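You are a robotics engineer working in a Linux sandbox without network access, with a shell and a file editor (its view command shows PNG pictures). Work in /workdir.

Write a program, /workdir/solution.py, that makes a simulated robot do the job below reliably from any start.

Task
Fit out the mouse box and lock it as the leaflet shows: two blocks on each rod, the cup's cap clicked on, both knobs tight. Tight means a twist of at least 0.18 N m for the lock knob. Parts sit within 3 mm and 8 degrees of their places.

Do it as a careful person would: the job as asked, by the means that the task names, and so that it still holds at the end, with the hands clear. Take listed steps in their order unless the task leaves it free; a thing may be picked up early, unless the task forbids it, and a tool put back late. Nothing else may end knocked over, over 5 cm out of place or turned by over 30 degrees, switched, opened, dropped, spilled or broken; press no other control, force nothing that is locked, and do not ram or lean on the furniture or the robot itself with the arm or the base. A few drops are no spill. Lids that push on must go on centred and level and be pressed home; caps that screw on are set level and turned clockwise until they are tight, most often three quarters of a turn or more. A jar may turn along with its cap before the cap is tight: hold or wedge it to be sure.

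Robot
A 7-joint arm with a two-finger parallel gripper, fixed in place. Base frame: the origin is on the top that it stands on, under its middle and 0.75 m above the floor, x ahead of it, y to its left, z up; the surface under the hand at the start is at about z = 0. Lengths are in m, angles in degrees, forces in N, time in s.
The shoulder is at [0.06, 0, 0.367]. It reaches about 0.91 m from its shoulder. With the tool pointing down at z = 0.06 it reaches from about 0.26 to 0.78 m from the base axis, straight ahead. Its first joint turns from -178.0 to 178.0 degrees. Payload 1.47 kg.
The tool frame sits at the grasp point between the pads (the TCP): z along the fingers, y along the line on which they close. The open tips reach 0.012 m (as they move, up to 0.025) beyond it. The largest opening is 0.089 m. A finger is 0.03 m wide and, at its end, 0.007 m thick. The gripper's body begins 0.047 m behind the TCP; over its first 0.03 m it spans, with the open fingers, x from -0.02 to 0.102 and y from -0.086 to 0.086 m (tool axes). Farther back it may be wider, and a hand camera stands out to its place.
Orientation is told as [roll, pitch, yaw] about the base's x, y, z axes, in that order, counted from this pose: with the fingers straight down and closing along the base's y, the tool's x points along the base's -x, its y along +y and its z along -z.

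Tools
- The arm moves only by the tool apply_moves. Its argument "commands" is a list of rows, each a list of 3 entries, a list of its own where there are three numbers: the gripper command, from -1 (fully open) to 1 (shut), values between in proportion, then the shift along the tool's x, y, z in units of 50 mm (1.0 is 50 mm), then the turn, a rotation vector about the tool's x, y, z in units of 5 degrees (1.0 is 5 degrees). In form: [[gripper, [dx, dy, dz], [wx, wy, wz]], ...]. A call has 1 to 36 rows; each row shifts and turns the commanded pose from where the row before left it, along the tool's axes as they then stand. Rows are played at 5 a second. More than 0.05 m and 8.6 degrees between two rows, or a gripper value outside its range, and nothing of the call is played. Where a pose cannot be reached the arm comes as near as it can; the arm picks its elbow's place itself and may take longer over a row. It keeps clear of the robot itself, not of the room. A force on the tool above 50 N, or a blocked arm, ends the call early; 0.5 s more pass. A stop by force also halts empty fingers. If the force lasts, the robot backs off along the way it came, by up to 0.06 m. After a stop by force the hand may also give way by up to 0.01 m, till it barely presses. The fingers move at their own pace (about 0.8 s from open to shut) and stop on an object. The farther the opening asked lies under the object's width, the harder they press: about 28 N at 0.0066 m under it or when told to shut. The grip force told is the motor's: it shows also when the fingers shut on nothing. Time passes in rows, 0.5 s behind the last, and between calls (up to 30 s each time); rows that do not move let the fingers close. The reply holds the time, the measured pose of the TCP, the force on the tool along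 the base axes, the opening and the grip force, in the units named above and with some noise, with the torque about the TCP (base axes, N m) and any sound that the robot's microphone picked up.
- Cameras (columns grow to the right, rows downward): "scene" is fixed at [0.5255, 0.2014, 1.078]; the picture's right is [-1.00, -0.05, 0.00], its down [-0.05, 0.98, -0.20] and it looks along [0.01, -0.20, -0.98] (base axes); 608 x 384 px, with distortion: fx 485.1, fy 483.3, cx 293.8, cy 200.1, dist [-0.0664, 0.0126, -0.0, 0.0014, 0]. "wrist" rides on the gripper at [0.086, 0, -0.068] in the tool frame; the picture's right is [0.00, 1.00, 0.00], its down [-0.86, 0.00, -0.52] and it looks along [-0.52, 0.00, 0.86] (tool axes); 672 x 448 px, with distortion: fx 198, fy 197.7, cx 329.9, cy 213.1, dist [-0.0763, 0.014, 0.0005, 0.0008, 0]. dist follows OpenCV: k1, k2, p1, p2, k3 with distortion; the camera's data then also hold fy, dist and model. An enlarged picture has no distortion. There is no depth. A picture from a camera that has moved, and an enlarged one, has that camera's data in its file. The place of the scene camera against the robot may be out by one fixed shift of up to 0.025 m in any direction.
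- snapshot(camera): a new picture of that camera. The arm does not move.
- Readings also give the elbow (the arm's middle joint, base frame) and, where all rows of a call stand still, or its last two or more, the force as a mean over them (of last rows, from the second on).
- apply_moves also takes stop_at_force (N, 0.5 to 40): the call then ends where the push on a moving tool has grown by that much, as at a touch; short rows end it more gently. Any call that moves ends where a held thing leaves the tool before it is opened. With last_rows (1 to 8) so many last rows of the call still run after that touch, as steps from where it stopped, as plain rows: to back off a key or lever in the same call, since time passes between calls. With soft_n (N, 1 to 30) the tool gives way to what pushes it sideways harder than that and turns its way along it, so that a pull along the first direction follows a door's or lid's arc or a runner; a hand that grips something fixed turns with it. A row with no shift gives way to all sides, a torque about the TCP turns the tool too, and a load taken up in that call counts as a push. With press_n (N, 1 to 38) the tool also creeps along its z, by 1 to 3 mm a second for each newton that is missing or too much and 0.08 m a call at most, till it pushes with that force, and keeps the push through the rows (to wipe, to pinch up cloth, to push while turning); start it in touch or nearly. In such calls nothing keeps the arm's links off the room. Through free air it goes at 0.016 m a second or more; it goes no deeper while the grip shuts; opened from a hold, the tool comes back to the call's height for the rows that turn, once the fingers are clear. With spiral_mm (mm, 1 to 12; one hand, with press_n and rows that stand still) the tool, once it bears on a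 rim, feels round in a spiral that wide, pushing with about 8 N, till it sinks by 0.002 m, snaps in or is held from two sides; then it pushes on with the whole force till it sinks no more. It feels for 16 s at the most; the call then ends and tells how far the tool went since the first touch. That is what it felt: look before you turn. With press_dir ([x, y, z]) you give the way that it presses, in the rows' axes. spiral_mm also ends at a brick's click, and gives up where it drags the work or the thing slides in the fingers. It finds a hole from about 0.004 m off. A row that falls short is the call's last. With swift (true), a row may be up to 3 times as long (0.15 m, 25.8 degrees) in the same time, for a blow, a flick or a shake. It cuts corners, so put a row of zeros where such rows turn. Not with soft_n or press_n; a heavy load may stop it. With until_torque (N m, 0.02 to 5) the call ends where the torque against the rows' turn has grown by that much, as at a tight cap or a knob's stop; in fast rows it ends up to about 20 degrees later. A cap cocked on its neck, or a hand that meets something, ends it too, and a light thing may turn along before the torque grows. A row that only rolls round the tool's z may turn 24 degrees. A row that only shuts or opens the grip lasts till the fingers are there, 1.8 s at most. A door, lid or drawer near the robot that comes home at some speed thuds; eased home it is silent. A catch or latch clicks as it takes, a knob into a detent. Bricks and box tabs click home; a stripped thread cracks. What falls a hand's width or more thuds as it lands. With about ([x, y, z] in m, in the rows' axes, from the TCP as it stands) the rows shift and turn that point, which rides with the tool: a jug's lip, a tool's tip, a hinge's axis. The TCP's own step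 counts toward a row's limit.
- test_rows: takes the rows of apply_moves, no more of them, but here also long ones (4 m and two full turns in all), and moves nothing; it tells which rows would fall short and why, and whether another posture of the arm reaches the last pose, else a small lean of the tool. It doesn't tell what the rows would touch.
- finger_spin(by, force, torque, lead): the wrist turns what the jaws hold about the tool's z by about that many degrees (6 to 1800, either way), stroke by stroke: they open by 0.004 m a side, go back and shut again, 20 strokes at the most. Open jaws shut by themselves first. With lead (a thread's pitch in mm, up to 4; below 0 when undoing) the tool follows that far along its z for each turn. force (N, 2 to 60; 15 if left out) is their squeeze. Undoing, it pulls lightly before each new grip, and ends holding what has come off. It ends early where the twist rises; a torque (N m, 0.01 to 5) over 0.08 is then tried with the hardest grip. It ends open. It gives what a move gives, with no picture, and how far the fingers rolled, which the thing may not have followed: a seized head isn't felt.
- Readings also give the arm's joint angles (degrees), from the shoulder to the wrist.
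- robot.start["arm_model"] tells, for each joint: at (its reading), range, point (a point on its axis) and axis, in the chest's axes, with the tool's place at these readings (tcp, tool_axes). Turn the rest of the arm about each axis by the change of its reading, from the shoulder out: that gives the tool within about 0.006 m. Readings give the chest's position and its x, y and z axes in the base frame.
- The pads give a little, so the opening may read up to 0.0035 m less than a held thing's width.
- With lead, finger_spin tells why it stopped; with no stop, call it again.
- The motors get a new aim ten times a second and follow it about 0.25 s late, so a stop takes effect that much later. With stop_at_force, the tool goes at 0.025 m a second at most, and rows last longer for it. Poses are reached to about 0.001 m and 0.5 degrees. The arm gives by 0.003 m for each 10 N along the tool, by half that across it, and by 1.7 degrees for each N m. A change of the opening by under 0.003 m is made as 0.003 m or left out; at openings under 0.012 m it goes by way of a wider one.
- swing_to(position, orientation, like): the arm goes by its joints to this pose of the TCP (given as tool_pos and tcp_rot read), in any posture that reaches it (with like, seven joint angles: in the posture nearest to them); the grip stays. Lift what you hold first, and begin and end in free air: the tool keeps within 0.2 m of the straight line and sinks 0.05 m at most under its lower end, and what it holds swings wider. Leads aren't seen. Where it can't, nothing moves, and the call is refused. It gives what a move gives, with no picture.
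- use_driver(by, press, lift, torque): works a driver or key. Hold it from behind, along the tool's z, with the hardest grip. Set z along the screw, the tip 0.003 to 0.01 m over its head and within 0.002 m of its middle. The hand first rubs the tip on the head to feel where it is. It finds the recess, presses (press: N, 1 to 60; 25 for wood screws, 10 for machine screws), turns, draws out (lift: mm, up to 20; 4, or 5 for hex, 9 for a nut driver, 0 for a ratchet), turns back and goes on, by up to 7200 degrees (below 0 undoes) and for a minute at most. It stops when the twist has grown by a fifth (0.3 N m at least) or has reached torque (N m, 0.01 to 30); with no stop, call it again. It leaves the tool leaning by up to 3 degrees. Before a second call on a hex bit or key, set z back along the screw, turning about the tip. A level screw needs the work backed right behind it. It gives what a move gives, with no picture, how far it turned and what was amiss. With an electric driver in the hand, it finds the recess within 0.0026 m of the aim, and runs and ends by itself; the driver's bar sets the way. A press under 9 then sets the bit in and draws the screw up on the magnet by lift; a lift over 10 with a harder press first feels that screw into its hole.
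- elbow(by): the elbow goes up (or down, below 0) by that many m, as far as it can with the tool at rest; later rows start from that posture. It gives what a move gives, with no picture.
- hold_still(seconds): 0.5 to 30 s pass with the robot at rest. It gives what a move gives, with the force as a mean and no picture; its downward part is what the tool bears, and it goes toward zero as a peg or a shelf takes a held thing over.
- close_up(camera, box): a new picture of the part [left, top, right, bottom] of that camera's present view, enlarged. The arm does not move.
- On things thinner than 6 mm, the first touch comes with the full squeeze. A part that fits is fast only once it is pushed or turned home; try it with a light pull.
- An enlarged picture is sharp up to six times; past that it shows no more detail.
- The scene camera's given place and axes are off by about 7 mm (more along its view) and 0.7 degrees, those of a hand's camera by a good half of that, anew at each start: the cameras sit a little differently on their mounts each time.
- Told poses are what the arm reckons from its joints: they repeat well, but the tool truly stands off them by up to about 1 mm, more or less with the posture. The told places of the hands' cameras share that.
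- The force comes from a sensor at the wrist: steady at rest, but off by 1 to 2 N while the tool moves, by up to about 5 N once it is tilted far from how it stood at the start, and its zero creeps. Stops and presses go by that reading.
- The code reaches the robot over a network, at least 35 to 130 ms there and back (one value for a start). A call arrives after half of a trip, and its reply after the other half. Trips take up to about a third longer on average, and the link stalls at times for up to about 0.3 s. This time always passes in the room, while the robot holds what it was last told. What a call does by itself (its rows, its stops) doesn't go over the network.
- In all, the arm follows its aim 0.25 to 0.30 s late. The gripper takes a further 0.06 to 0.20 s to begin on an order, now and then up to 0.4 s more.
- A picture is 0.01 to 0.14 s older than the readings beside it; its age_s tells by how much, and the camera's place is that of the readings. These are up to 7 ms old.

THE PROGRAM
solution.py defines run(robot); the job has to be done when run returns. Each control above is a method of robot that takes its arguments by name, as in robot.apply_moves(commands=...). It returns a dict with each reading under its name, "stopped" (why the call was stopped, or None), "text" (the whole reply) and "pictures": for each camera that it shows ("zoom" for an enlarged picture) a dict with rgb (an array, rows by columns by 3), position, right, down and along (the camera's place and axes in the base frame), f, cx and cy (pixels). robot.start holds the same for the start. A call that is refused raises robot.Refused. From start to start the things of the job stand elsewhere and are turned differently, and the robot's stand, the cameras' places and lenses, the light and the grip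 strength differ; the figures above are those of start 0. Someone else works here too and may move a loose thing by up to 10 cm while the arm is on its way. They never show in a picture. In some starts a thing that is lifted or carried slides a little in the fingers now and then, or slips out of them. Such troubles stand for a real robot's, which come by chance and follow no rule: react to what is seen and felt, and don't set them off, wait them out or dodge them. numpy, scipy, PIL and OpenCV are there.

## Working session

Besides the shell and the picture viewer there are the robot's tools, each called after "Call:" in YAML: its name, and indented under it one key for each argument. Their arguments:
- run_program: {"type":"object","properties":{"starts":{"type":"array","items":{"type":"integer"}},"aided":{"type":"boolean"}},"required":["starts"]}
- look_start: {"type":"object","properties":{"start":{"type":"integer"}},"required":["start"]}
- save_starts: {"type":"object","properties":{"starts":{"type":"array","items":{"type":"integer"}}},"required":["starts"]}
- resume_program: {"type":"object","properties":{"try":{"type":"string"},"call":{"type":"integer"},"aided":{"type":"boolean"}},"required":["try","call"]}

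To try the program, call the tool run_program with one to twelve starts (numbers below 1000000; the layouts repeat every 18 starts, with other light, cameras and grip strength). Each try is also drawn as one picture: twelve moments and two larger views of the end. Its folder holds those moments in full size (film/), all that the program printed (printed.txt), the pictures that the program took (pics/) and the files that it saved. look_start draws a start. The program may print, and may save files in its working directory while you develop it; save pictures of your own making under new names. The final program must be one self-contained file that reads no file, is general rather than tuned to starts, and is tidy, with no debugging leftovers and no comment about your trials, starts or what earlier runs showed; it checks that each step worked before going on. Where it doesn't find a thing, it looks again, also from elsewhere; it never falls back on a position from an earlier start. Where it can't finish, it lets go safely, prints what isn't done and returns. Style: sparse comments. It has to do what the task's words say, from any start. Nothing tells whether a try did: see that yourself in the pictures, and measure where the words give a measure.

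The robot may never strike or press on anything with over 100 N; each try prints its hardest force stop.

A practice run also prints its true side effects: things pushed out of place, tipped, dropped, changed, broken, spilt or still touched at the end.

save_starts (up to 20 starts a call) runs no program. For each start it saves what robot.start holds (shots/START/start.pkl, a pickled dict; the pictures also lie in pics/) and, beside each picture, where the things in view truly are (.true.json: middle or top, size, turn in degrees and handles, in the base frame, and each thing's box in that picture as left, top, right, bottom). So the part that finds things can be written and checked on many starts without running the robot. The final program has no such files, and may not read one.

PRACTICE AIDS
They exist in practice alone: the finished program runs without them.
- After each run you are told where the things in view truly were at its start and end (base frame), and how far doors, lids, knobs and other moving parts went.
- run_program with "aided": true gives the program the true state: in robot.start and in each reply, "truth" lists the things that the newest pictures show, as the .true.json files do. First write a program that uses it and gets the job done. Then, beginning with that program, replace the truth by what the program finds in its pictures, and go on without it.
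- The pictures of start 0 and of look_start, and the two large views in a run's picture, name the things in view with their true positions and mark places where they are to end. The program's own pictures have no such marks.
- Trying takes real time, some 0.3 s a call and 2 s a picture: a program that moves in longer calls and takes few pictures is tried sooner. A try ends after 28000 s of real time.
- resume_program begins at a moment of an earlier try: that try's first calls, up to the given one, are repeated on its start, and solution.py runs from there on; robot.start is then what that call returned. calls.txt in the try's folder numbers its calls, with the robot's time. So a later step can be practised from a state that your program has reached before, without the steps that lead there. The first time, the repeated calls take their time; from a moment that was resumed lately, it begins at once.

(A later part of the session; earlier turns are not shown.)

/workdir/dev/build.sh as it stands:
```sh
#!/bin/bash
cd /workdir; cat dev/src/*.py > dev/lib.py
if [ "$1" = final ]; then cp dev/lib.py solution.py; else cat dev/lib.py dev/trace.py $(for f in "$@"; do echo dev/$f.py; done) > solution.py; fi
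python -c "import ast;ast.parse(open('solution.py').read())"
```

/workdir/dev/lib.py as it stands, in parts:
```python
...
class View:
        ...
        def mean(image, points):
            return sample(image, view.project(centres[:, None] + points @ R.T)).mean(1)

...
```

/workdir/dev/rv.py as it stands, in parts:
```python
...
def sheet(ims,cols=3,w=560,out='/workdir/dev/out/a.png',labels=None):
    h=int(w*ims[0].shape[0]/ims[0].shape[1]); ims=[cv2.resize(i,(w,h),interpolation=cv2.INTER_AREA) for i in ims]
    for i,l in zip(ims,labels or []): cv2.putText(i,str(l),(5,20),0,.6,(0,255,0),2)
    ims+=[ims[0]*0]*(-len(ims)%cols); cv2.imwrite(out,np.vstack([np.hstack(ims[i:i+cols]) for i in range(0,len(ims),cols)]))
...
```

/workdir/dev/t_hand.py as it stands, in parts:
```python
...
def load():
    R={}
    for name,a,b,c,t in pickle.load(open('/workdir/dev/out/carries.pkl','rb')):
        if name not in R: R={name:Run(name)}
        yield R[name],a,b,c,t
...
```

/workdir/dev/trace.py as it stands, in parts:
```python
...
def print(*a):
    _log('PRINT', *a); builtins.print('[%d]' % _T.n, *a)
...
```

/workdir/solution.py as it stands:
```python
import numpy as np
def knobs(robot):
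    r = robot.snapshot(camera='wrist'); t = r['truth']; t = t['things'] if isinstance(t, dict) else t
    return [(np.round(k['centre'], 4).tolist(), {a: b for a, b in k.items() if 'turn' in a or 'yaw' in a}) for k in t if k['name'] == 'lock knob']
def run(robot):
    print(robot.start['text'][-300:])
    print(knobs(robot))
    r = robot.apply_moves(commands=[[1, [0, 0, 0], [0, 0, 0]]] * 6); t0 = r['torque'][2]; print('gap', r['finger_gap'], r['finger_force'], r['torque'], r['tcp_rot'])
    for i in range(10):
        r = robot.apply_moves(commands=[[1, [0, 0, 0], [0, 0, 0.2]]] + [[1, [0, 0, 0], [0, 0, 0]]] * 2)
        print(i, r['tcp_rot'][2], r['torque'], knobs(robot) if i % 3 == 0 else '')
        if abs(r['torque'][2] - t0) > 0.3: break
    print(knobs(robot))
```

Call:
resume_program:
  try: "035_start76"
  call: 373
  aided: true

```text
start 76: the program ran to its end; ended at 841 s after 6 calls; force stops 0; side effects: mouse knob1 is still touched; picture: runs/037_start76/film.png
truly, at the start (base frame, m): baffle middle [0.433, 0.454, 0.03], turned -135.0 degrees; bait rod middle [0.417, 0.12, 0.029], turned -135.0 degrees; bait block middle [0.316, 0.193, 0.013], turned -140.0 degrees; bait block middle [0.414, 0.497, 0.013], turned -159.0 degrees; baffle middle [0.345, 0.366, 0.03], turned -135.0 degrees; bait rod middle [0.378, 0.081, 0.029], turned -135.0 degrees; bait block middle [0.35, 0.152, 0.013], turned 137.0 degrees; bait block middle [0.368, 0.438, 0.013], turned 107.0 degrees; lure cup middle [0.25, 0.313, 0.018], turned -135.0 degrees; box lid middle [0.65, 0.509, 0.017], turned -45.0 degrees; lock knob middle [0.286, 0.045, 0.014], turned 78.0 degrees; lock knob middle [0.239, 0.122, 0.014], turned -135.0 degrees; vented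 cap middle [0.212, 0.219, 0.01], turned -135.0 degrees; mouse box kit board middle [0.463, 0.336, 0.01], turned -135.0 degrees; mouse box middle [0.495, 0.304, 0.051], turned -135.0 degrees
truly, at the end (base frame, m): box lid middle [0.494, 0.305, 0.093], turned -135.0 degrees; lock knob middle [0.58, 0.389, 0.093], turned 18.0 degrees; lock knob middle [0.41, 0.22, 0.093], turned -171.0 degrees; mouse box middle [0.495, 0.304, 0.051], turned -135.0 degrees; mouse box kit board middle [0.463, 0.336, 0.01], turned -135.0 degrees; leaflet middle [0.491, -0.032, 0.133], turned -135.0 degrees; old toothbrush middle [0.191, -0.064, 0.008], turned -131.0 degrees; blue cold water paddle middle [0.776, 0.14, 0.2], turned to -0.0 degrees (shut 0.0, open 20.0); drip tray grille middle [0.837, 0.155, 0.028], turned -137.0 degrees; drip tray middle [0.837, 0.155, 0.019], turned -137.0 degrees; red hot water paddle middle [0.851, 0.21, 0.2], turned to -0.0 degrees (shut 0.0, open 20.0)
truly, parts that move: blue cold water paddle turns from 0 (shut) to 20 (open) degrees: -0 at the start, -0 to -0 on the way, -0 at the end; red hot water paddle turns from 0 (shut) to 20 (open) degrees: -0 at the start, -0 to -0 on the way, -0 at the end
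, -0.19]
torque: [0.1, -0.09, 0.02]
finger_gap: 0.0415
finger_force: 0.0
joint angles: [70.4, 17.2, -35.9, 140.1, 22.2, 27.6, 161.7]
elbow: [0.132, 0.1101, 0.6341]
chest position: [0.0001, -0.0001, 0.367]
chest axes: [[1.0, 0.0, 0.0], [0.0, 1.0, 0.0], [0.0, 0.0, 1.0]]
fingers rolled: 40.0
strokes: 1
[([0.58, 0.389, 0.093], {'yaw': 18.0}), ([0.41, 0.219, 0.093], {'yaw': -170.0})]
gap 0.0276 25.0 [-0.15, -0.13, 0.07] [0.0, 0.0, 34.2]
0 33.6 [0.06, -0.03, 0.17] [([0.58, 0.389, 0.093], {'yaw': 18.0}), ([0.41, 0.219, 0.093], {'yaw': -171.0})]
1 32.7 [0.04, -0.1, 0.38] 
[([0.58, 0.389, 0.093], {'yaw': 18.0}), ([0.41, 0.22, 0.093], {'yaw': -171.0})]
```

```bash
cd /workdir && dev/build.sh final && cp -r dev/src dev/src_038 && md5sum solution.py && wc -l solution.py && grep -n "open(\|pickle\|truth\|imwrite\|np.save\|np.load" solution.py
```

```text
105d7c1aed86b30f8453f0543dc84c38  solution.py
2100 solution.py
```

Call:
run_program:
  starts: [82,83,84,85,86,87,88,89,90,91,92,93]

```text
start 82: the program ran to its end; ended at 858 s after 387 calls; force stops 0; side effects: none; picture: runs/038_start82/film.png
truly, at the start (base frame, m): baffle middle [0.433, 0.454, 0.03], turned -135.0 degrees; bait rod middle [0.417, 0.12, 0.029], turned -135.0 degrees; bait block middle [0.368, 0.435, 0.013], turned -148.0 degrees; bait block middle [0.267, 0.363, 0.013], turned 92.0 degrees; baffle middle [0.345, 0.366, 0.03], turned -135.0 degrees; bait rod middle [0.378, 0.081, 0.029], turned -135.0 degrees; bait block middle [0.293, 0.158, 0.013], turned -171.0 degrees; bait block middle [0.245, 0.307, 0.013], turned -82.0 degrees; lure cup middle [0.285, 0.248, 0.018], turned 144.0 degrees; box lid middle [0.67, 0.538, 0.017], turned -40.0 degrees; lock knob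 middle [0.273, 0.067, 0.014], turned -58.0 degrees; lock knob middle [0.239, 0.122, 0.014], turned -135.0 degrees; vented cap middle [0.237, 0.2, 0.01], turned 5.0 degrees; mouse box middle [0.495, 0.304, 0.051], turned -135.0 degrees; mouse box kit board middle [0.463, 0.336, 0.01], turned -135.0 degrees; blue cold water paddle middle [0.776, 0.14, 0.2], turned to -0.0 degrees (shut 0.0, open 20.0)
truly, at the end (base frame, m): box lid middle [0.495, 0.306, 0.093], turned -135.0 degrees; lock knob middle [0.58, 0.389, 0.093], turned -136.0 degrees; lock knob middle [0.41, 0.219, 0.093], turned -170.0 degrees; mouse box middle [0.495, 0.304, 0.051], turned -135.0 degrees; mouse box kit board middle [0.463, 0.336, 0.01], turned -135.0 degrees; leaflet middle [0.491, -0.032, 0.133], turned -135.0 degrees; old toothbrush middle [0.191, -0.064, 0.008], turned -131.0 degrees
truly, parts that move: blue cold water paddle turns from 0 (shut) to 20 (open) degrees: -0 at the start, -0 to -0 on the way, -0 at the end
The box is fitted out and locked.

start 83: the program ran to its end; ended at 860 s after 403 calls; force stops 0; side effects: none; picture: runs/038_start83/film.png
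truly, at the start (base frame, m): baffle middle [0.433, 0.454, 0.03], turned -135.0 degrees; bait rod middle [0.417, 0.12, 0.029], turned -135.0 degrees; bait block middle [0.311, 0.296, 0.013], turned 129.0 degrees; bait block middle [0.257, 0.263, 0.013], turned 134.0 degrees; baffle middle [0.345, 0.366, 0.03], turned -135.0 degrees; bait rod middle [0.378, 0.081, 0.029], turned -135.0 degrees; bait block middle [0.289, 0.226, 0.013], turned 77.0 degrees; bait block middle [0.316, 0.145, 0.013], turned -50.0 degrees; lure cup middle [0.353, 0.436, 0.018], turned 119.0 degrees; box lid middle [0.65, 0.509, 0.017], turned -45.0 degrees; lock knob middle [0.316, 0.076, 0.014], turned -47.0 degrees; lock knob middle [0.21, 0.083, 0.012], turned 159.0 degrees; vented cap middle [0.223, 0.201, 0.01], turned -56.0 degrees; mouse box kit board middle [0.463, 0.336, 0.01], turned -135.0 degrees; mouse box middle [0.495, 0.304, 0.051], turned -135.0 degrees; old toothbrush middle [0.191, -0.064, 0.008], turned -131.0 degrees
truly, at the end (base frame, m): box lid middle [0.495, 0.304, 0.093], turned -135.0 degrees; lock knob middle [0.58, 0.389, 0.093], turned -104.0 degrees; lock knob middle [0.41, 0.219, 0.093], turned -144.0 degrees; mouse box middle [0.495, 0.304, 0.051], turned -135.0 degrees; mouse box kit board middle [0.463, 0.336, 0.01], turned -135.0 degrees; leaflet middle [0.491, -0.032, 0.133], turned -135.0 degrees; blue cold water paddle middle [0.776, 0.14, 0.2], turned to -0.0 degrees (shut 0.0, open 20.0); old toothbrush middle [0.191, -0.064, 0.008], turned -131.0 degrees; red hot water paddle middle [0.851, 0.21, 0.2], turned to -0.0 degrees (shut 0.0, open 20.0)
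truly, parts that move: blue cold water paddle turns from 0 (shut) to 20 (open) degrees: -0 at the start, -0 to -0 on the way, -0 at the end; red hot water paddle turns from 0 (shut) to 20 (open) degrees: -0 at the start, -0 to -0 on the way, -0 at the end
no knob is in sight
The box is fitted out and locked.

start 84: the program ran to its end; ended at 869 s after 409 calls; force stops 0; side effects: none; picture: runs/038_start84/film.png
truly, at the start (base frame, m): baffle middle [0.397, 0.419, 0.03], turned -135.0 degrees; bait rod middle [0.382, 0.085, 0.029], turned -135.0 degrees; bait block middle [0.332, 0.397, 0.013], turned -24.0 degrees; bait block middle [0.301, 0.255, 0.013], turned -43.0 degrees; baffle middle [0.31, 0.331, 0.03], turned -135.0 degrees; bait rod middle [0.343, 0.046, 0.029], turned -135.0 degrees; bait block middle [0.236, 0.177, 0.013], turned 39.0 degrees; bait block middle [0.348, 0.132, 0.013], turned 33.0 degrees; lure cup middle [0.204, 0.277, 0.018], turned -90.0 degrees; box lid middle [0.615, 0.474, 0.017], turned -45.0 degrees; lock knob middle [0.299, 0.057, 0.014], turned -125.0 degrees; lock knob middle [0.269, 0.098, 0.014], turned 74.0 degrees; vented cap middle [0.234, 0.03, 0.01], turned 68.0 degrees; mouse box kit board middle [0.428, 0.301, 0.01], turned -135.0 degrees; mouse box middle [0.46, 0.269, 0.051], turned -135.0 degrees
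truly, at the end (base frame, m): box lid middle [0.461, 0.269, 0.093], turned -135.0 degrees; lock knob middle [0.545, 0.354, 0.093], turned -123.0 degrees; lock knob middle [0.375, 0.184, 0.093], turned 54.0 degrees; mouse box middle [0.46, 0.269, 0.051], turned -135.0 degrees; mouse box kit board middle [0.428, 0.301, 0.01], turned -135.0 degrees; leaflet middle [0.456, -0.067, 0.133], turned -135.0 degrees; blue cold water paddle middle [0.741, 0.105, 0.2], turned to -0.0 degrees (shut 0.0, open 20.0); old toothbrush middle [0.156, -0.099, 0.008], turned -131.0 degrees; red hot water paddle middle [0.816, 0.175, 0.2], turned to -0.0 degrees (shut 0.0, open 20.0)
truly, parts that move: blue cold water paddle turns from 0 (shut) to 20 (open) degrees: -0 at the start, -0 to -0 on the way, -0 at the end; red hot water paddle turns from 0 (shut) to 20 (open) degrees: -0 at the start, -0 to -0 on the way, -0 at the end
the lid was not between the fingers
The box is fitted out and locked.

start 85: the program ran to its end; ended at 926 s after 435 calls; force stops 0; side effects: none; picture: runs/038_start85/film.png
truly, at the start (base frame, m): baffle middle [0.397, 0.419, 0.03], turned -135.0 degrees; bait rod middle [0.382, 0.085, 0.029], turned -135.0 degrees; bait block middle [0.31, 0.117, 0.013], turned -152.0 degrees; bait block middle [0.175, 0.26, 0.013], turned 1.0 degrees; baffle middle [0.31, 0.331, 0.03], turned -135.0 degrees; bait rod middle [0.343, 0.046, 0.029], turned -135.0 degrees; bait block middle [0.296, 0.17, 0.013], turned -136.0 degrees; bait block middle [0.28, 0.361, 0.013], turned -167.0 degrees; lure cup middle [0.255, 0.204, 0.018], turned -9.0 degrees; box lid middle [0.615, 0.474, 0.017], turned -45.0 degrees; lock knob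 middle [0.26, 0.103, 0.014], turned -43.0 degrees; lock knob middle [0.189, 0.069, 0.014], turned -72.0 degrees; vented cap middle [0.203, 0.161, 0.01], turned -155.0 degrees; mouse box middle [0.46, 0.269, 0.051], turned -135.0 degrees; mouse box kit board middle [0.428, 0.301, 0.01], turned -135.0 degrees; leaflet middle [0.456, -0.067, 0.133], turned -135.0 degrees
truly, at the end (base frame, m): box lid middle [0.46, 0.268, 0.093], turned -135.0 degrees; lock knob middle [0.545, 0.353, 0.093], turned -61.0 degrees; lock knob middle [0.375, 0.184, 0.093], turned -119.0 degrees; mouse box middle [0.46, 0.269, 0.051], turned -135.0 degrees; mouse box kit board middle [0.428, 0.3, 0.01], turned -135.0 degrees; leaflet middle [0.456, -0.067, 0.133], turned -135.0 degrees; blue cold water paddle middle [0.741, 0.105, 0.2], turned to -0.0 degrees (shut 0.0, open 20.0); old toothbrush middle [0.156, -0.099, 0.008], turned -131.0 degrees; red hot water paddle middle [0.816, 0.175, 0.2], turned to -0.0 degrees (shut 0.0, open 20.0)
truly, parts that move: blue cold water paddle turns from 0 (shut) to 20 (open) degrees: -0 at the start, -0 to -0 on the way, -0 at the end; red hot water paddle turns from 0 (shut) to 20 (open) degrees: -0 at the start, -0 to -0 on the way, -0 at the end; spray bottle trigger turns from 0 (shut) to 20 (open) degrees: -0 at the start, -0 to -0 on the way, -0 at the end
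no baffle is in sight
the lid was not between the fingers
The box is fitted out and locked.

start 86: the program ran to its end; ended at 862 s after 411 calls; force stops 0; side effects: none; picture: runs/038_start86/film.png
truly, at the start (base frame, m): baffle middle [0.627, 0.015, 0.03], turned 180.0 degrees; bait rod middle [0.38, -0.21, 0.029], turned 180.0 degrees; bait block middle [0.386, -0.107, 0.013], turned -116.0 degrees; bait block middle [0.43, -0.016, 0.013], turned -129.0 degrees; baffle middle [0.503, 0.015, 0.03], turned 180.0 degrees; bait rod middle [0.325, -0.21, 0.029], turned 180.0 degrees; bait block middle [0.318, -0.145, 0.013], turned 180.0 degrees; bait block middle [0.57, 0.069, 0.013], turned 8.0 degrees; lure cup middle [0.465, 0.054, 0.018], turned 116.0 degrees; box lid middle [0.82, -0.1, 0.017], turned -90.0 degrees; lock knob middle [0.27, -0.172, 0.014], turned 100.0 degrees; lock knob middle [0.205, -0.123, 0.012], turned -9.0 degrees; vented cap middle [0.298, -0.029, 0.01], turned 110.0 degrees
truly, at the end (base frame, m): box lid middle [0.565, -0.135, 0.093], turned 180.0 degrees; lock knob middle [0.685, -0.135, 0.093], turned 69.0 degrees; lock knob middle [0.445, -0.135, 0.093], turned 57.0 degrees; mouse box middle [0.565, -0.135, 0.051], turned 180.0 degrees; mouse box kit board middle [0.565, -0.09, 0.01], turned 180.0 degrees; leaflet middle [0.325, -0.37, 0.133], turned 180.0 degrees; blue cold water paddle middle [0.648, -0.45, 0.2], turned to -0.0 degrees (shut 0.0, open 20.0); old toothbrush middle [0.09, -0.18, 0.008], turned -176.0 degrees; red hot water paddle middle [0.75, -0.454, 0.2], turned to -0.0 degrees (shut 0.0, open 20.0)
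truly, parts that move: blue cold water paddle turns from 0 (shut) to 20 (open) degrees: -0 at the start, -0 to -0 on the way, -0 at the end; red hot water paddle turns from 0 (shut) to 20 (open) degrees: -0 at the start, -0 to -0 on the way, -0 at the end; spray bottle trigger turns from 0 (shut) to 20 (open) degrees: -0 at the start, -0 to -0 on the way, -0 at the end
no knob is in sight
The box is fitted out and locked.

start 87: the program ran to its end; ended at 862 s after 405 calls; force stops 0; side effects: none; picture: runs/038_start87/film.png
truly, at the start (base frame, m): baffle middle [0.433, 0.454, 0.03], turned -135.0 degrees; bait block middle [0.223, 0.318, 0.013], turned -97.0 degrees; bait block middle [0.38, 0.16, 0.013], turned -74.0 degrees; baffle middle [0.345, 0.366, 0.03], turned -135.0 degrees; bait block middle [0.342, 0.12, 0.013], turned -171.0 degrees; bait block middle [0.327, 0.201, 0.013], turned -153.0 degrees; lure cup middle [0.291, 0.253, 0.018], turned 27.0 degrees; box lid middle [0.65, 0.509, 0.017], turned -45.0 degrees; lock knob middle [0.247, 0.047, 0.012], turned -138.0 degrees; lock knob middle [0.243, 0.133, 0.014], turned 169.0 degrees; vented cap middle [0.212, 0.219, 0.01], turned -135.0 degrees
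truly, at the end (base frame, m): box lid middle [0.495, 0.304, 0.093], turned -135.0 degrees; lock knob middle [0.41, 0.219, 0.093], turned -91.0 degrees; lock knob middle [0.58, 0.389, 0.093], turned 81.0 degrees; mouse box middle [0.495, 0.304, 0.051], turned -135.0 degrees; mouse box kit board middle [0.463, 0.336, 0.01], turned -135.0 degrees; leaflet middle [0.491, -0.032, 0.133], turned -135.0 degrees; blue cold water paddle middle [0.776, 0.14, 0.2], turned to -0.0 degrees (shut 0.0, open 20.0); old toothbrush middle [0.191, -0.064, 0.008], turned -131.0 degrees; red hot water paddle middle [0.851, 0.21, 0.2], turned to -0.0 degrees (shut 0.0, open 20.0)
truly, parts that move: blue cold water paddle turns from 0 (shut) to 20 (open) degrees: -0 at the start, -0 to -0 on the way, -0 at the end; spray bottle trigger turns from 0 (shut) to 20 (open) degrees: -0 at the start, -0 to -0 on the way, -0 at the end; red hot water paddle turns from 0 (shut) to 20 (open) degrees: -0 at the start, -0 to -0 on the way, -0 at the end
no knob is in sight
The box is fitted out and locked.

start 88: the program ran to its end; ended at 903 s after 422 calls; force stops 0; side effects: none; picture: runs/038_start88/film.png
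truly, at the start (base frame, m): baffle middle [0.433, 0.454, 0.03], turned -135.0 degrees; bait rod middle [0.417, 0.12, 0.029], turned -135.0 degrees; bait block middle [0.355, 0.194, 0.013], turned -83.0 degrees; bait block middle [0.3, 0.305, 0.013], turned -154.0 degrees; baffle middle [0.345, 0.366, 0.03], turned -135.0 degrees; bait rod middle [0.378, 0.081, 0.029], turned -135.0 degrees; bait block middle [0.345, 0.434, 0.013], turned -41.0 degrees; bait block middle [0.279, 0.195, 0.013], turned 43.0 degrees; lure cup middle [0.411, 0.496, 0.018], turned 51.0 degrees; box lid middle [0.65, 0.509, 0.017], turned -45.0 degrees; lock knob middle [0.301, 0.07, 0.014], turned 40.0 degrees; lock knob middle [0.205, 0.089, 0.012], turned 71.0 degrees; vented cap middle [0.24, 0.148, 0.01], turned 42.0 degrees; leaflet middle [0.491, -0.032, 0.133], turned -135.0 degrees; mouse box middle [0.495, 0.304, 0.051], turned -135.0 degrees; mouse box kit board middle [0.463, 0.336, 0.01], turned -135.0 degrees
truly, at the end (base frame, m): box lid middle [0.495, 0.304, 0.093], turned -135.0 degrees; lock knob middle [0.58, 0.389, 0.093], turned -15.0 degrees; lock knob middle [0.41, 0.219, 0.093], turned 117.0 degrees; mouse box middle [0.495, 0.304, 0.051], turned -135.0 degrees; mouse box kit board middle [0.463, 0.336, 0.01], turned -135.0 degrees; leaflet middle [0.491, -0.032, 0.133], turned -135.0 degrees; blue cold water paddle middle [0.776, 0.14, 0.2], turned to -0.0 degrees (shut 0.0, open 20.0); old toothbrush middle [0.191, -0.064, 0.008], turned -131.0 degrees
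truly, parts that move: blue cold water paddle turns from 0 (shut) to 20 (open) degrees: -0 at the start, -0 to -0 on the way, -0 at the end; red hot water paddle turns from 0 (shut) to 20 (open) degrees: -0 at the start, -0 to -0 on the way, -0 at the end
no baffle is in sight
no knob is in sight
The box is fitted out and locked.

start 89: the program ran to its end; ended at 888 s after 407 calls; force stops 0; side effects: none; picture: runs/038_start89/film.png
truly, at the start (base frame, m): baffle middle [0.627, 0.015, 0.03], turned 180.0 degrees; bait rod middle [0.38, -0.21, 0.029], turned 180.0 degrees; bait block middle [0.379, -0.041, 0.013], turned -91.0 degrees; bait block middle [0.323, -0.117, 0.013], turned -73.0 degrees; baffle middle [0.503, 0.015, 0.03], turned 180.0 degrees; bait rod middle [0.325, -0.21, 0.029], turned 180.0 degrees; bait block middle [0.332, 0.058, 0.013], turned -158.0 degrees; bait block middle [0.533, 0.062, 0.013], turned -97.0 degrees; lure cup middle [0.38, 0.005, 0.018], turned 180.0 degrees; box lid middle [0.82, -0.1, 0.017], turned -90.0 degrees; lock knob middle [0.228, -0.154, 0.014], turned -78.0 degrees; lock knob middle [0.204, -0.082, 0.012], turned 87.0 degrees; vented cap middle [0.271, -0.041, 0.01], turned -92.0 degrees
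truly, at the end (base frame, m): box lid middle [0.564, -0.134, 0.093], turned 180.0 degrees; lock knob middle [0.685, -0.136, 0.093], turned -125.0 degrees; lock knob middle [0.445, -0.135, 0.093], turned 135.0 degrees; mouse box middle [0.565, -0.135, 0.051], turned 180.0 degrees; mouse box kit board middle [0.565, -0.09, 0.01], turned 180.0 degrees; leaflet middle [0.325, -0.37, 0.133], turned 180.0 degrees; blue cold water paddle middle [0.648, -0.45, 0.2], turned to -0.0 degrees (shut 0.0, open 20.0); old toothbrush middle [0.09, -0.18, 0.008], turned -176.0 degrees; red hot water paddle middle [0.75, -0.454, 0.2], turned to -0.0 degrees (shut 0.0, open 20.0)
truly, parts that move: blue cold water paddle turns from 0 (shut) to 20 (open) degrees: -0 at the start, -0 to -0 on the way, -0 at the end; red hot water paddle turns from 0 (shut) to 20 (open) degrees: -0 at the start, -0 to -0 on the way, -0 at the end
no knob is in sight
The box is fitted out and locked.

start 90: the program ran to its end; ended at 824 s after 392 calls; force stops 0; side effects: none; picture: runs/038_start90/film.png
truly, at the start (base frame, m): baffle middle [0.627, 0.015, 0.03], turned 180.0 degrees; bait rod middle [0.38, -0.21, 0.029], turned 180.0 degrees; bait block middle [0.383, -0.065, 0.013], turned -35.0 degrees; bait block middle [0.706, -0.02, 0.013], turned -45.0 degrees; baffle middle [0.503, 0.015, 0.03], turned 180.0 degrees; bait rod middle [0.325, -0.21, 0.029], turned 180.0 degrees; bait block middle [0.418, 0.026, 0.013], turned 166.0 degrees; bait block middle [0.311, -0.127, 0.013], turned 98.0 degrees; lure cup middle [0.574, 0.067, 0.018], turned 99.0 degrees; box lid middle [0.844, -0.048, 0.017], turned 80.0 degrees; lock knob middle [0.216, -0.174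, 0.014], turned -108.0 degrees; lock knob middle [0.216, -0.103, 0.014], turned 19.0 degrees; vented cap middle [0.279, -0.052, 0.01], turned -100.0 degrees; mouse box kit board middle [0.565, -0.09, 0.01], turned 180.0 degrees
truly, at the end (base frame, m): box lid middle [0.564, -0.134, 0.093], turned 180.0 degrees; lock knob middle [0.685, -0.135, 0.093], turned -59.0 degrees; lock knob middle [0.445, -0.135, 0.093], turned 7.0 degrees; mouse box middle [0.565, -0.135, 0.051], turned 180.0 degrees; mouse box kit board middle [0.565, -0.09, 0.01], turned 180.0 degrees; leaflet middle [0.325, -0.37, 0.133], turned 180.0 degrees; blue cold water paddle middle [0.648, -0.45, 0.2], turned to -0.0 degrees (shut 0.0, open 20.0); old toothbrush middle [0.09, -0.18, 0.008], turned -176.0 degrees; red hot water paddle middle [0.75, -0.454, 0.2], turned to -0.0 degrees (shut 0.0, open 20.0)
truly, parts that move: blue cold water paddle turns from 0 (shut) to 20 (open) degrees: -0 at the start, -0 to -0 on the way, -0 at the end; red hot water paddle turns from 0 (shut) to 20 (open) degrees: -0 at the start, -0 to -0 on the way, -0 at the end
The box is fitted out and locked.

start 91: the program ran to its end; ended at 868 s after 408 calls; force stops 0; side effects: none; picture: runs/038_start91/film.png
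truly, at the start (base frame, m): baffle middle [0.433, 0.454, 0.03], turned -135.0 degrees; bait rod middle [0.417, 0.12, 0.029], turned -135.0 degrees; bait block middle [0.359, 0.17, 0.013], turned -153.0 degrees; bait block middle [0.283, 0.269, 0.013], turned 38.0 degrees; baffle middle [0.345, 0.366, 0.03], turned -135.0 degrees; bait rod middle [0.378, 0.081, 0.029], turned -135.0 degrees; bait block middle [0.327, 0.122, 0.013], turned -135.0 degrees; bait block middle [0.3, 0.214, 0.013], turned 172.0 degrees; lure cup middle [0.238, 0.324, 0.018], turned -14.0 degrees; box lid middle [0.65, 0.509, 0.017], turned -45.0 degrees; lock knob middle [0.283, 0.078, 0.014], turned -135.0 degrees; lock knob middle [0.222, 0.089, 0.014], turned -77.0 degrees; vented cap middle [0.212, 0.219, 0.01], turned -135.0 degrees; leaflet middle [0.491, -0.032, 0.133], turned -135.0 degrees; old toothbrush middle [0.191, -0.064, 0.008], turned -131.0 degrees; spray bottle middle [0.103, -0.202, 0.135], turned -65.0 degrees
truly, at the end (base frame, m): box lid middle [0.493, 0.304, 0.093], turned -135.0 degrees; lock knob middle [0.58, 0.389, 0.093], turned 160.0 degrees; lock knob middle [0.41, 0.219, 0.093], turned -90.0 degrees; mouse box middle [0.495, 0.304, 0.051], turned -135.0 degrees; mouse box kit board middle [0.463, 0.336, 0.01], turned -135.0 degrees; leaflet middle [0.491, -0.032, 0.133], turned -135.0 degrees; blue cold water paddle middle [0.776, 0.14, 0.2], turned to -0.0 degrees (shut 0.0, open 20.0); old toothbrush middle [0.191, -0.064, 0.008], turned -131.0 degrees
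truly, parts that move: blue cold water paddle turns from 0 (shut) to 20 (open) degrees: -0 at the start, -0 to -0 on the way, -0 at the end; red hot water paddle turns from 0 (shut) to 20 (open) degrees: -0 at the start, -0 to -0 on the way, -0 at the end
the block was not between the fingers
The box is fitted out and locked.

start 92: the program ran to its end; ended at 868 s after 401 calls; force stops 0; side effects: none; picture: runs/038_start92/film.png
truly, at the start (base frame, m): baffle middle [0.397, 0.419, 0.03], turned -135.0 degrees; bait rod middle [0.382, 0.085, 0.029], turned -135.0 degrees; bait block middle [0.326, 0.134, 0.013], turned 113.0 degrees; bait block middle [0.247, 0.141, 0.013], turned 81.0 degrees; baffle middle [0.31, 0.331, 0.03], turned -135.0 degrees; bait rod middle [0.343, 0.046, 0.029], turned -135.0 degrees; bait block middle [0.307, 0.074, 0.013], turned -157.0 degrees; bait block middle [0.273, 0.246, 0.013], turned 71.0 degrees; lure cup middle [0.304, 0.397, 0.018], turned -175.0 degrees; box lid middle [0.674, 0.463, 0.017], turned -48.0 degrees; lock knob middle [0.241, 0.021, 0.014], turned -91.0 degrees; lock knob middle [0.206, 0.062, 0.014], turned -3.0 degrees; vented cap middle [0.177, 0.184, 0.01], turned -135.0 degrees; mouse box middle [0.46, 0.269, 0.051], turned -135.0 degrees; mouse box kit board middle [0.428, 0.301, 0.01], turned -135.0 degrees
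truly, at the end (base frame, m): box lid middle [0.46, 0.269, 0.093], turned -135.0 degrees; lock knob middle [0.545, 0.353, 0.093], turned -145.0 degrees; lock knob middle [0.375, 0.184, 0.093], turned -33.0 degrees; mouse box middle [0.46, 0.269, 0.051], turned -135.0 degrees; mouse box kit board middle [0.428, 0.301, 0.01], turned -135.0 degrees; leaflet middle [0.456, -0.067, 0.133], turned -135.0 degrees; old toothbrush middle [0.156, -0.099, 0.008], turned -131.0 degrees; red hot water paddle middle [0.816, 0.175, 0.2], turned to -0.0 degrees (shut 0.0, open 20.0)
truly, parts that move: blue cold water paddle turns from 0 (shut) to 20 (open) degrees: -0 at the start, -0 to -0 on the way, -0 at the end; red hot water paddle turns from 0 (shut) to 20 (open) degrees: -0 at the start, -0 to -0 on the way, -0 at the end
the block is not where it was
The box is fitted out and locked.

start 93: the program ran to its end; ended at 814 s after 384 calls; force stops 0; side effects: none; picture: runs/038_start93/film.png
truly, at the start (base frame, m): baffle middle [0.433, 0.454, 0.03], turned -135.0 degrees; bait rod middle [0.417, 0.12, 0.029], turned -135.0 degrees; bait block middle [0.267, 0.27, 0.013], turned -78.0 degrees; bait block middle [0.329, 0.234, 0.013], turned 51.0 degrees; baffle middle [0.345, 0.366, 0.03], turned -135.0 degrees; bait rod middle [0.378, 0.081, 0.029], turned -135.0 degrees; bait block middle [0.347, 0.158, 0.013], turned -73.0 degrees; bait block middle [0.233, 0.314, 0.013], turned -62.0 degrees; lure cup middle [0.272, 0.361, 0.018], turned -27.0 degrees; box lid middle [0.65, 0.509, 0.017], turned -45.0 degrees; lock knob middle [0.304, 0.052, 0.014], turned -17.0 degrees; lock knob middle [0.253, 0.14, 0.014], turned 91.0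 degrees; vented cap middle [0.212, 0.219, 0.01], turned -135.0 degrees; mouse box kit board middle [0.463, 0.336, 0.01], turned -135.0 degrees; mouse box middle [0.495, 0.304, 0.051], turned -135.0 degrees
truly, at the end (base frame, m): box lid middle [0.495, 0.303, 0.093], turned -135.0 degrees; lock knob middle [0.41, 0.219, 0.093], turned -8.0 degrees; lock knob middle [0.58, 0.389, 0.093], turned 1.0 degrees; mouse box middle [0.495, 0.304, 0.051], turned -135.0 degrees; mouse box kit board middle [0.463, 0.336, 0.01], turned -135.0 degrees; leaflet middle [0.491, -0.032, 0.133], turned -135.0 degrees; blue cold water paddle middle [0.776, 0.14, 0.2], turned to -0.0 degrees (shut 0.0, open 20.0); old toothbrush middle [0.191, -0.064, 0.008], turned -131.0 degrees; red hot water paddle middle [0.851, 0.21, 0.2], turned to -0.0 degrees (shut 0.0, open 20.0)
truly, parts that move: blue cold water paddle turns from 0 (shut) to 20 (open) degrees: -0 at the start, -0 to -0 on the way, -0 at the end; spray bottle trigger turns from 0 (shut) to 20 (open) degrees: -0 at the start, -0 to -0 on the way, -0 at the end; red hot water paddle turns from 0 (shut) to 20 (open) degrees: -0 at the start, -0 to -0 on the way, -0 at the end
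The box is fitted out and locked.
```

```bash
cd /workdir && export OMP_NUM_THREADS=1 OPENBLAS_NUM_THREADS=1 && head -5 runs/038_start84/calls.txt; ls runs/038_start84/pics | head -6; cat > dev/inside.py <<'EOF'
import sys,glob,json,cv2,numpy as np
sys.path.insert(0,'/workdir/dev')
from rv import sheet
ims=[];lb=[]
for d in sorted(glob.glob('/workdir/runs/%s_start*'%sys.argv[1]),key=lambda d:int(d.split('start')[-1])):
    fs=sorted(glob.glob(d+'/pics/*_zoom.png'),key=lambda f:int(f.split('/')[-1].split('_')[0]))
    last=None
    for f in fs:
        im=cv2.imread(f); hsv=cv2.cvtColor(im,cv2.COLOR_BGR2HSV); h,s,v=[hsv[...,i].astype(int) for i in range(3)]
        teal=((abs(h-85)<12)&(s>70)&(v>40)).mean(); red=(((h<6)|(h>168))&(s>100)&(v>60)).mean(); org=((abs(h-13)<6)&(s>110)&(v>50)).mean()
        j=json.load(open(f[:-4]+'.json'))
        if teal>0.012 and red>0.008 and org>0.003 and j['position'][2]>0.23 and j['along'][2]<-0.93: last=f
    im=cv2.imread(last); ims.append((255*(im/255.)**.7).astype(np.uint8)); lb.append(d.split('start')[-1]+'/'+last.split('/')[-1][:3])
sheet(ims,4,480,labels=lb); print(lb)
EOF
python dev/inside.py 038
```

```text
1 1.0 s apply_moves
2 1.1 s close_up
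3 5.7 s apply_moves
4 5.8 s close_up
5 7.9 s apply_moves
000_scene.json
000_scene.png
000_wrist.json
000_wrist.png
002_zoom.json
002_zoom.png
['82/322', '83/328', '84/327', '85/353', '86/329', '87/325', '88/346', '89/330', '90/331', '91/343', '92/336', '93/321']
```

View /workdir/dev/out/a.png

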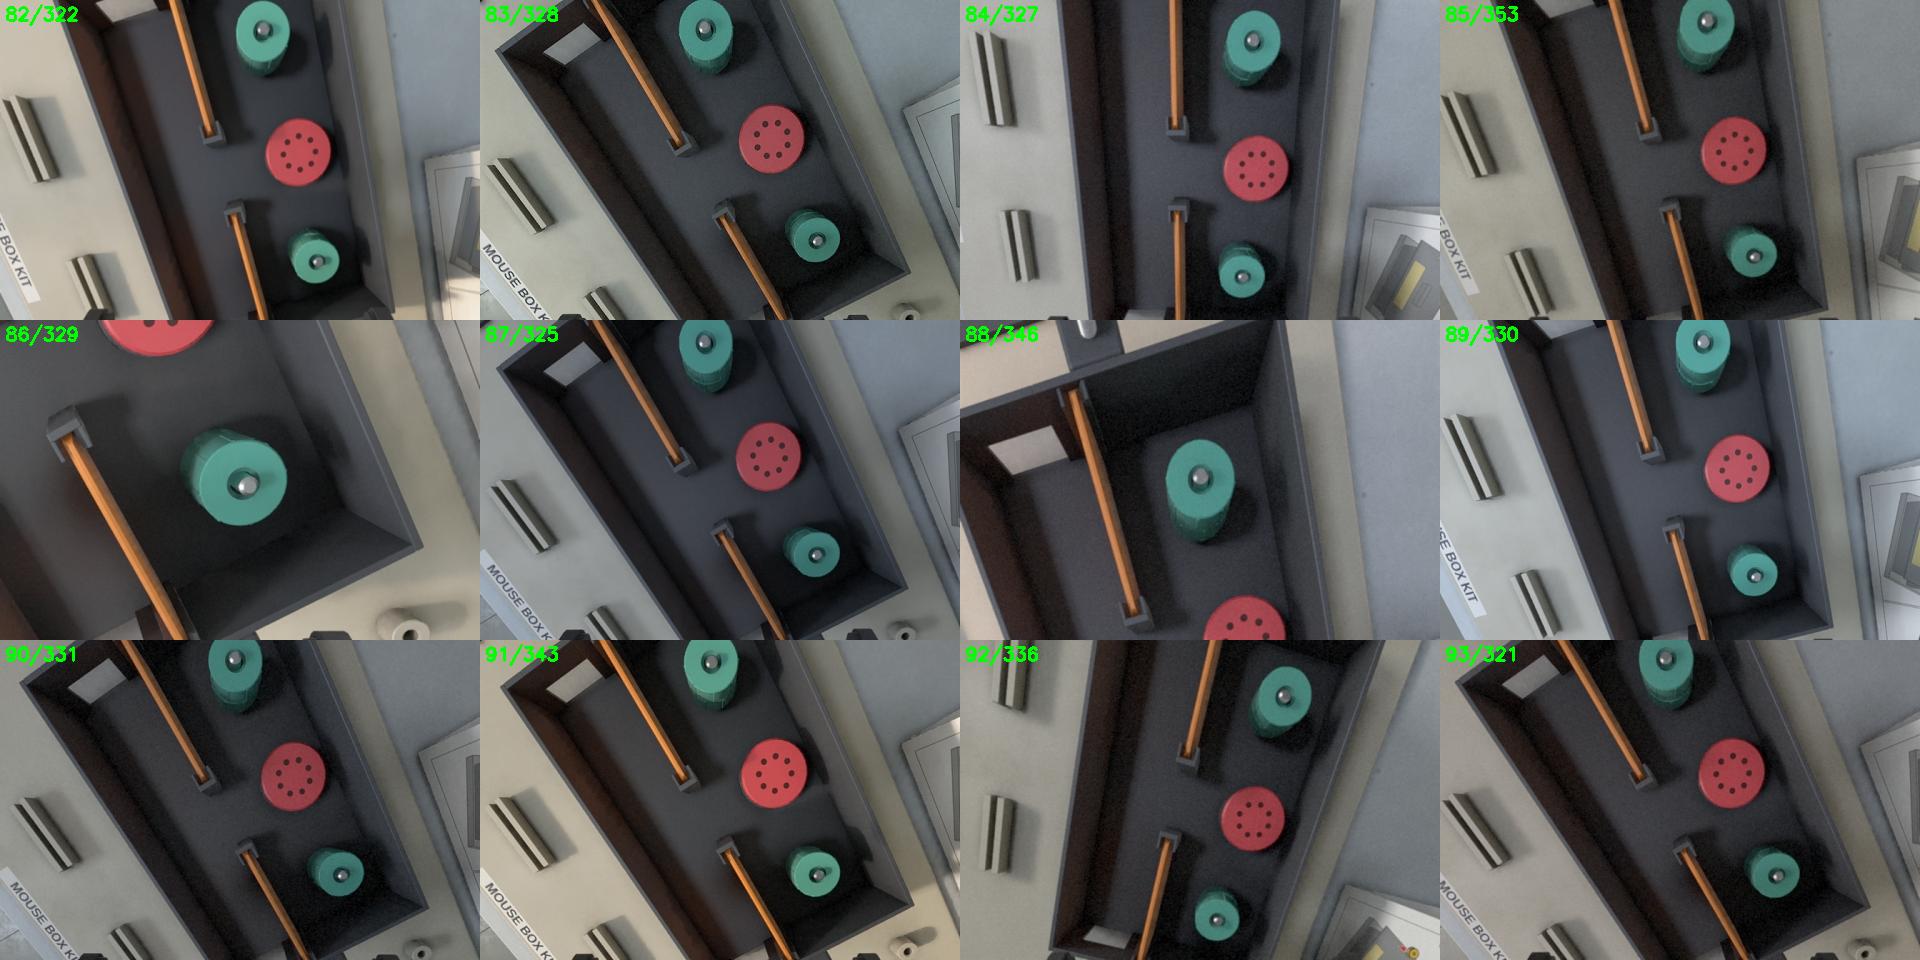

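```bash
cd /workdir && for s in 84 85 86 88; do echo $s $(ls runs/038_start$s/pics/*_zoom.png | sed 's/.*\///; s/_zoom.png//' | awk '$1>318 && $1<385' | tr '\n' ' '); done; cat > /tmp/v.py <<'EOF'
import sys,glob,cv2,numpy as np
sys.path.insert(0,'/workdir/dev')
from rv import sheet
def around(s,n,k0,k1):
    fs=sorted(glob.glob('/workdir/runs/038_start%d/pics/*_zoom.png'%s)); i=[int(f.split('/')[-1][:3]) for f in fs].index(n)
    return [(f,'%d/%s'%(s,f.split('/')[-1][:3])) for f in fs[i+k0:i+k1]]
L=around(86,329,-2,0)+around(88,346,-2,0)+around(84,327,1,5)+around(85,353,1,5)
sheet([(255*(cv2.imread(f)/255.)**.7).astype(np.uint8) for f,_ in L],4,480,labels=[l for _,l in L])
EOF
python /tmp/v.py
```

```text
84 324 327 329 332 342 345 348 351 359 362 368 371 379 382
85 322 325 334 337 350 353 356 368 371 374 377
86 322 325 327 329 333 340 344 353 356 364 368 376
88 320 328 341 344 346 349 357 361 370 373 380 383
```

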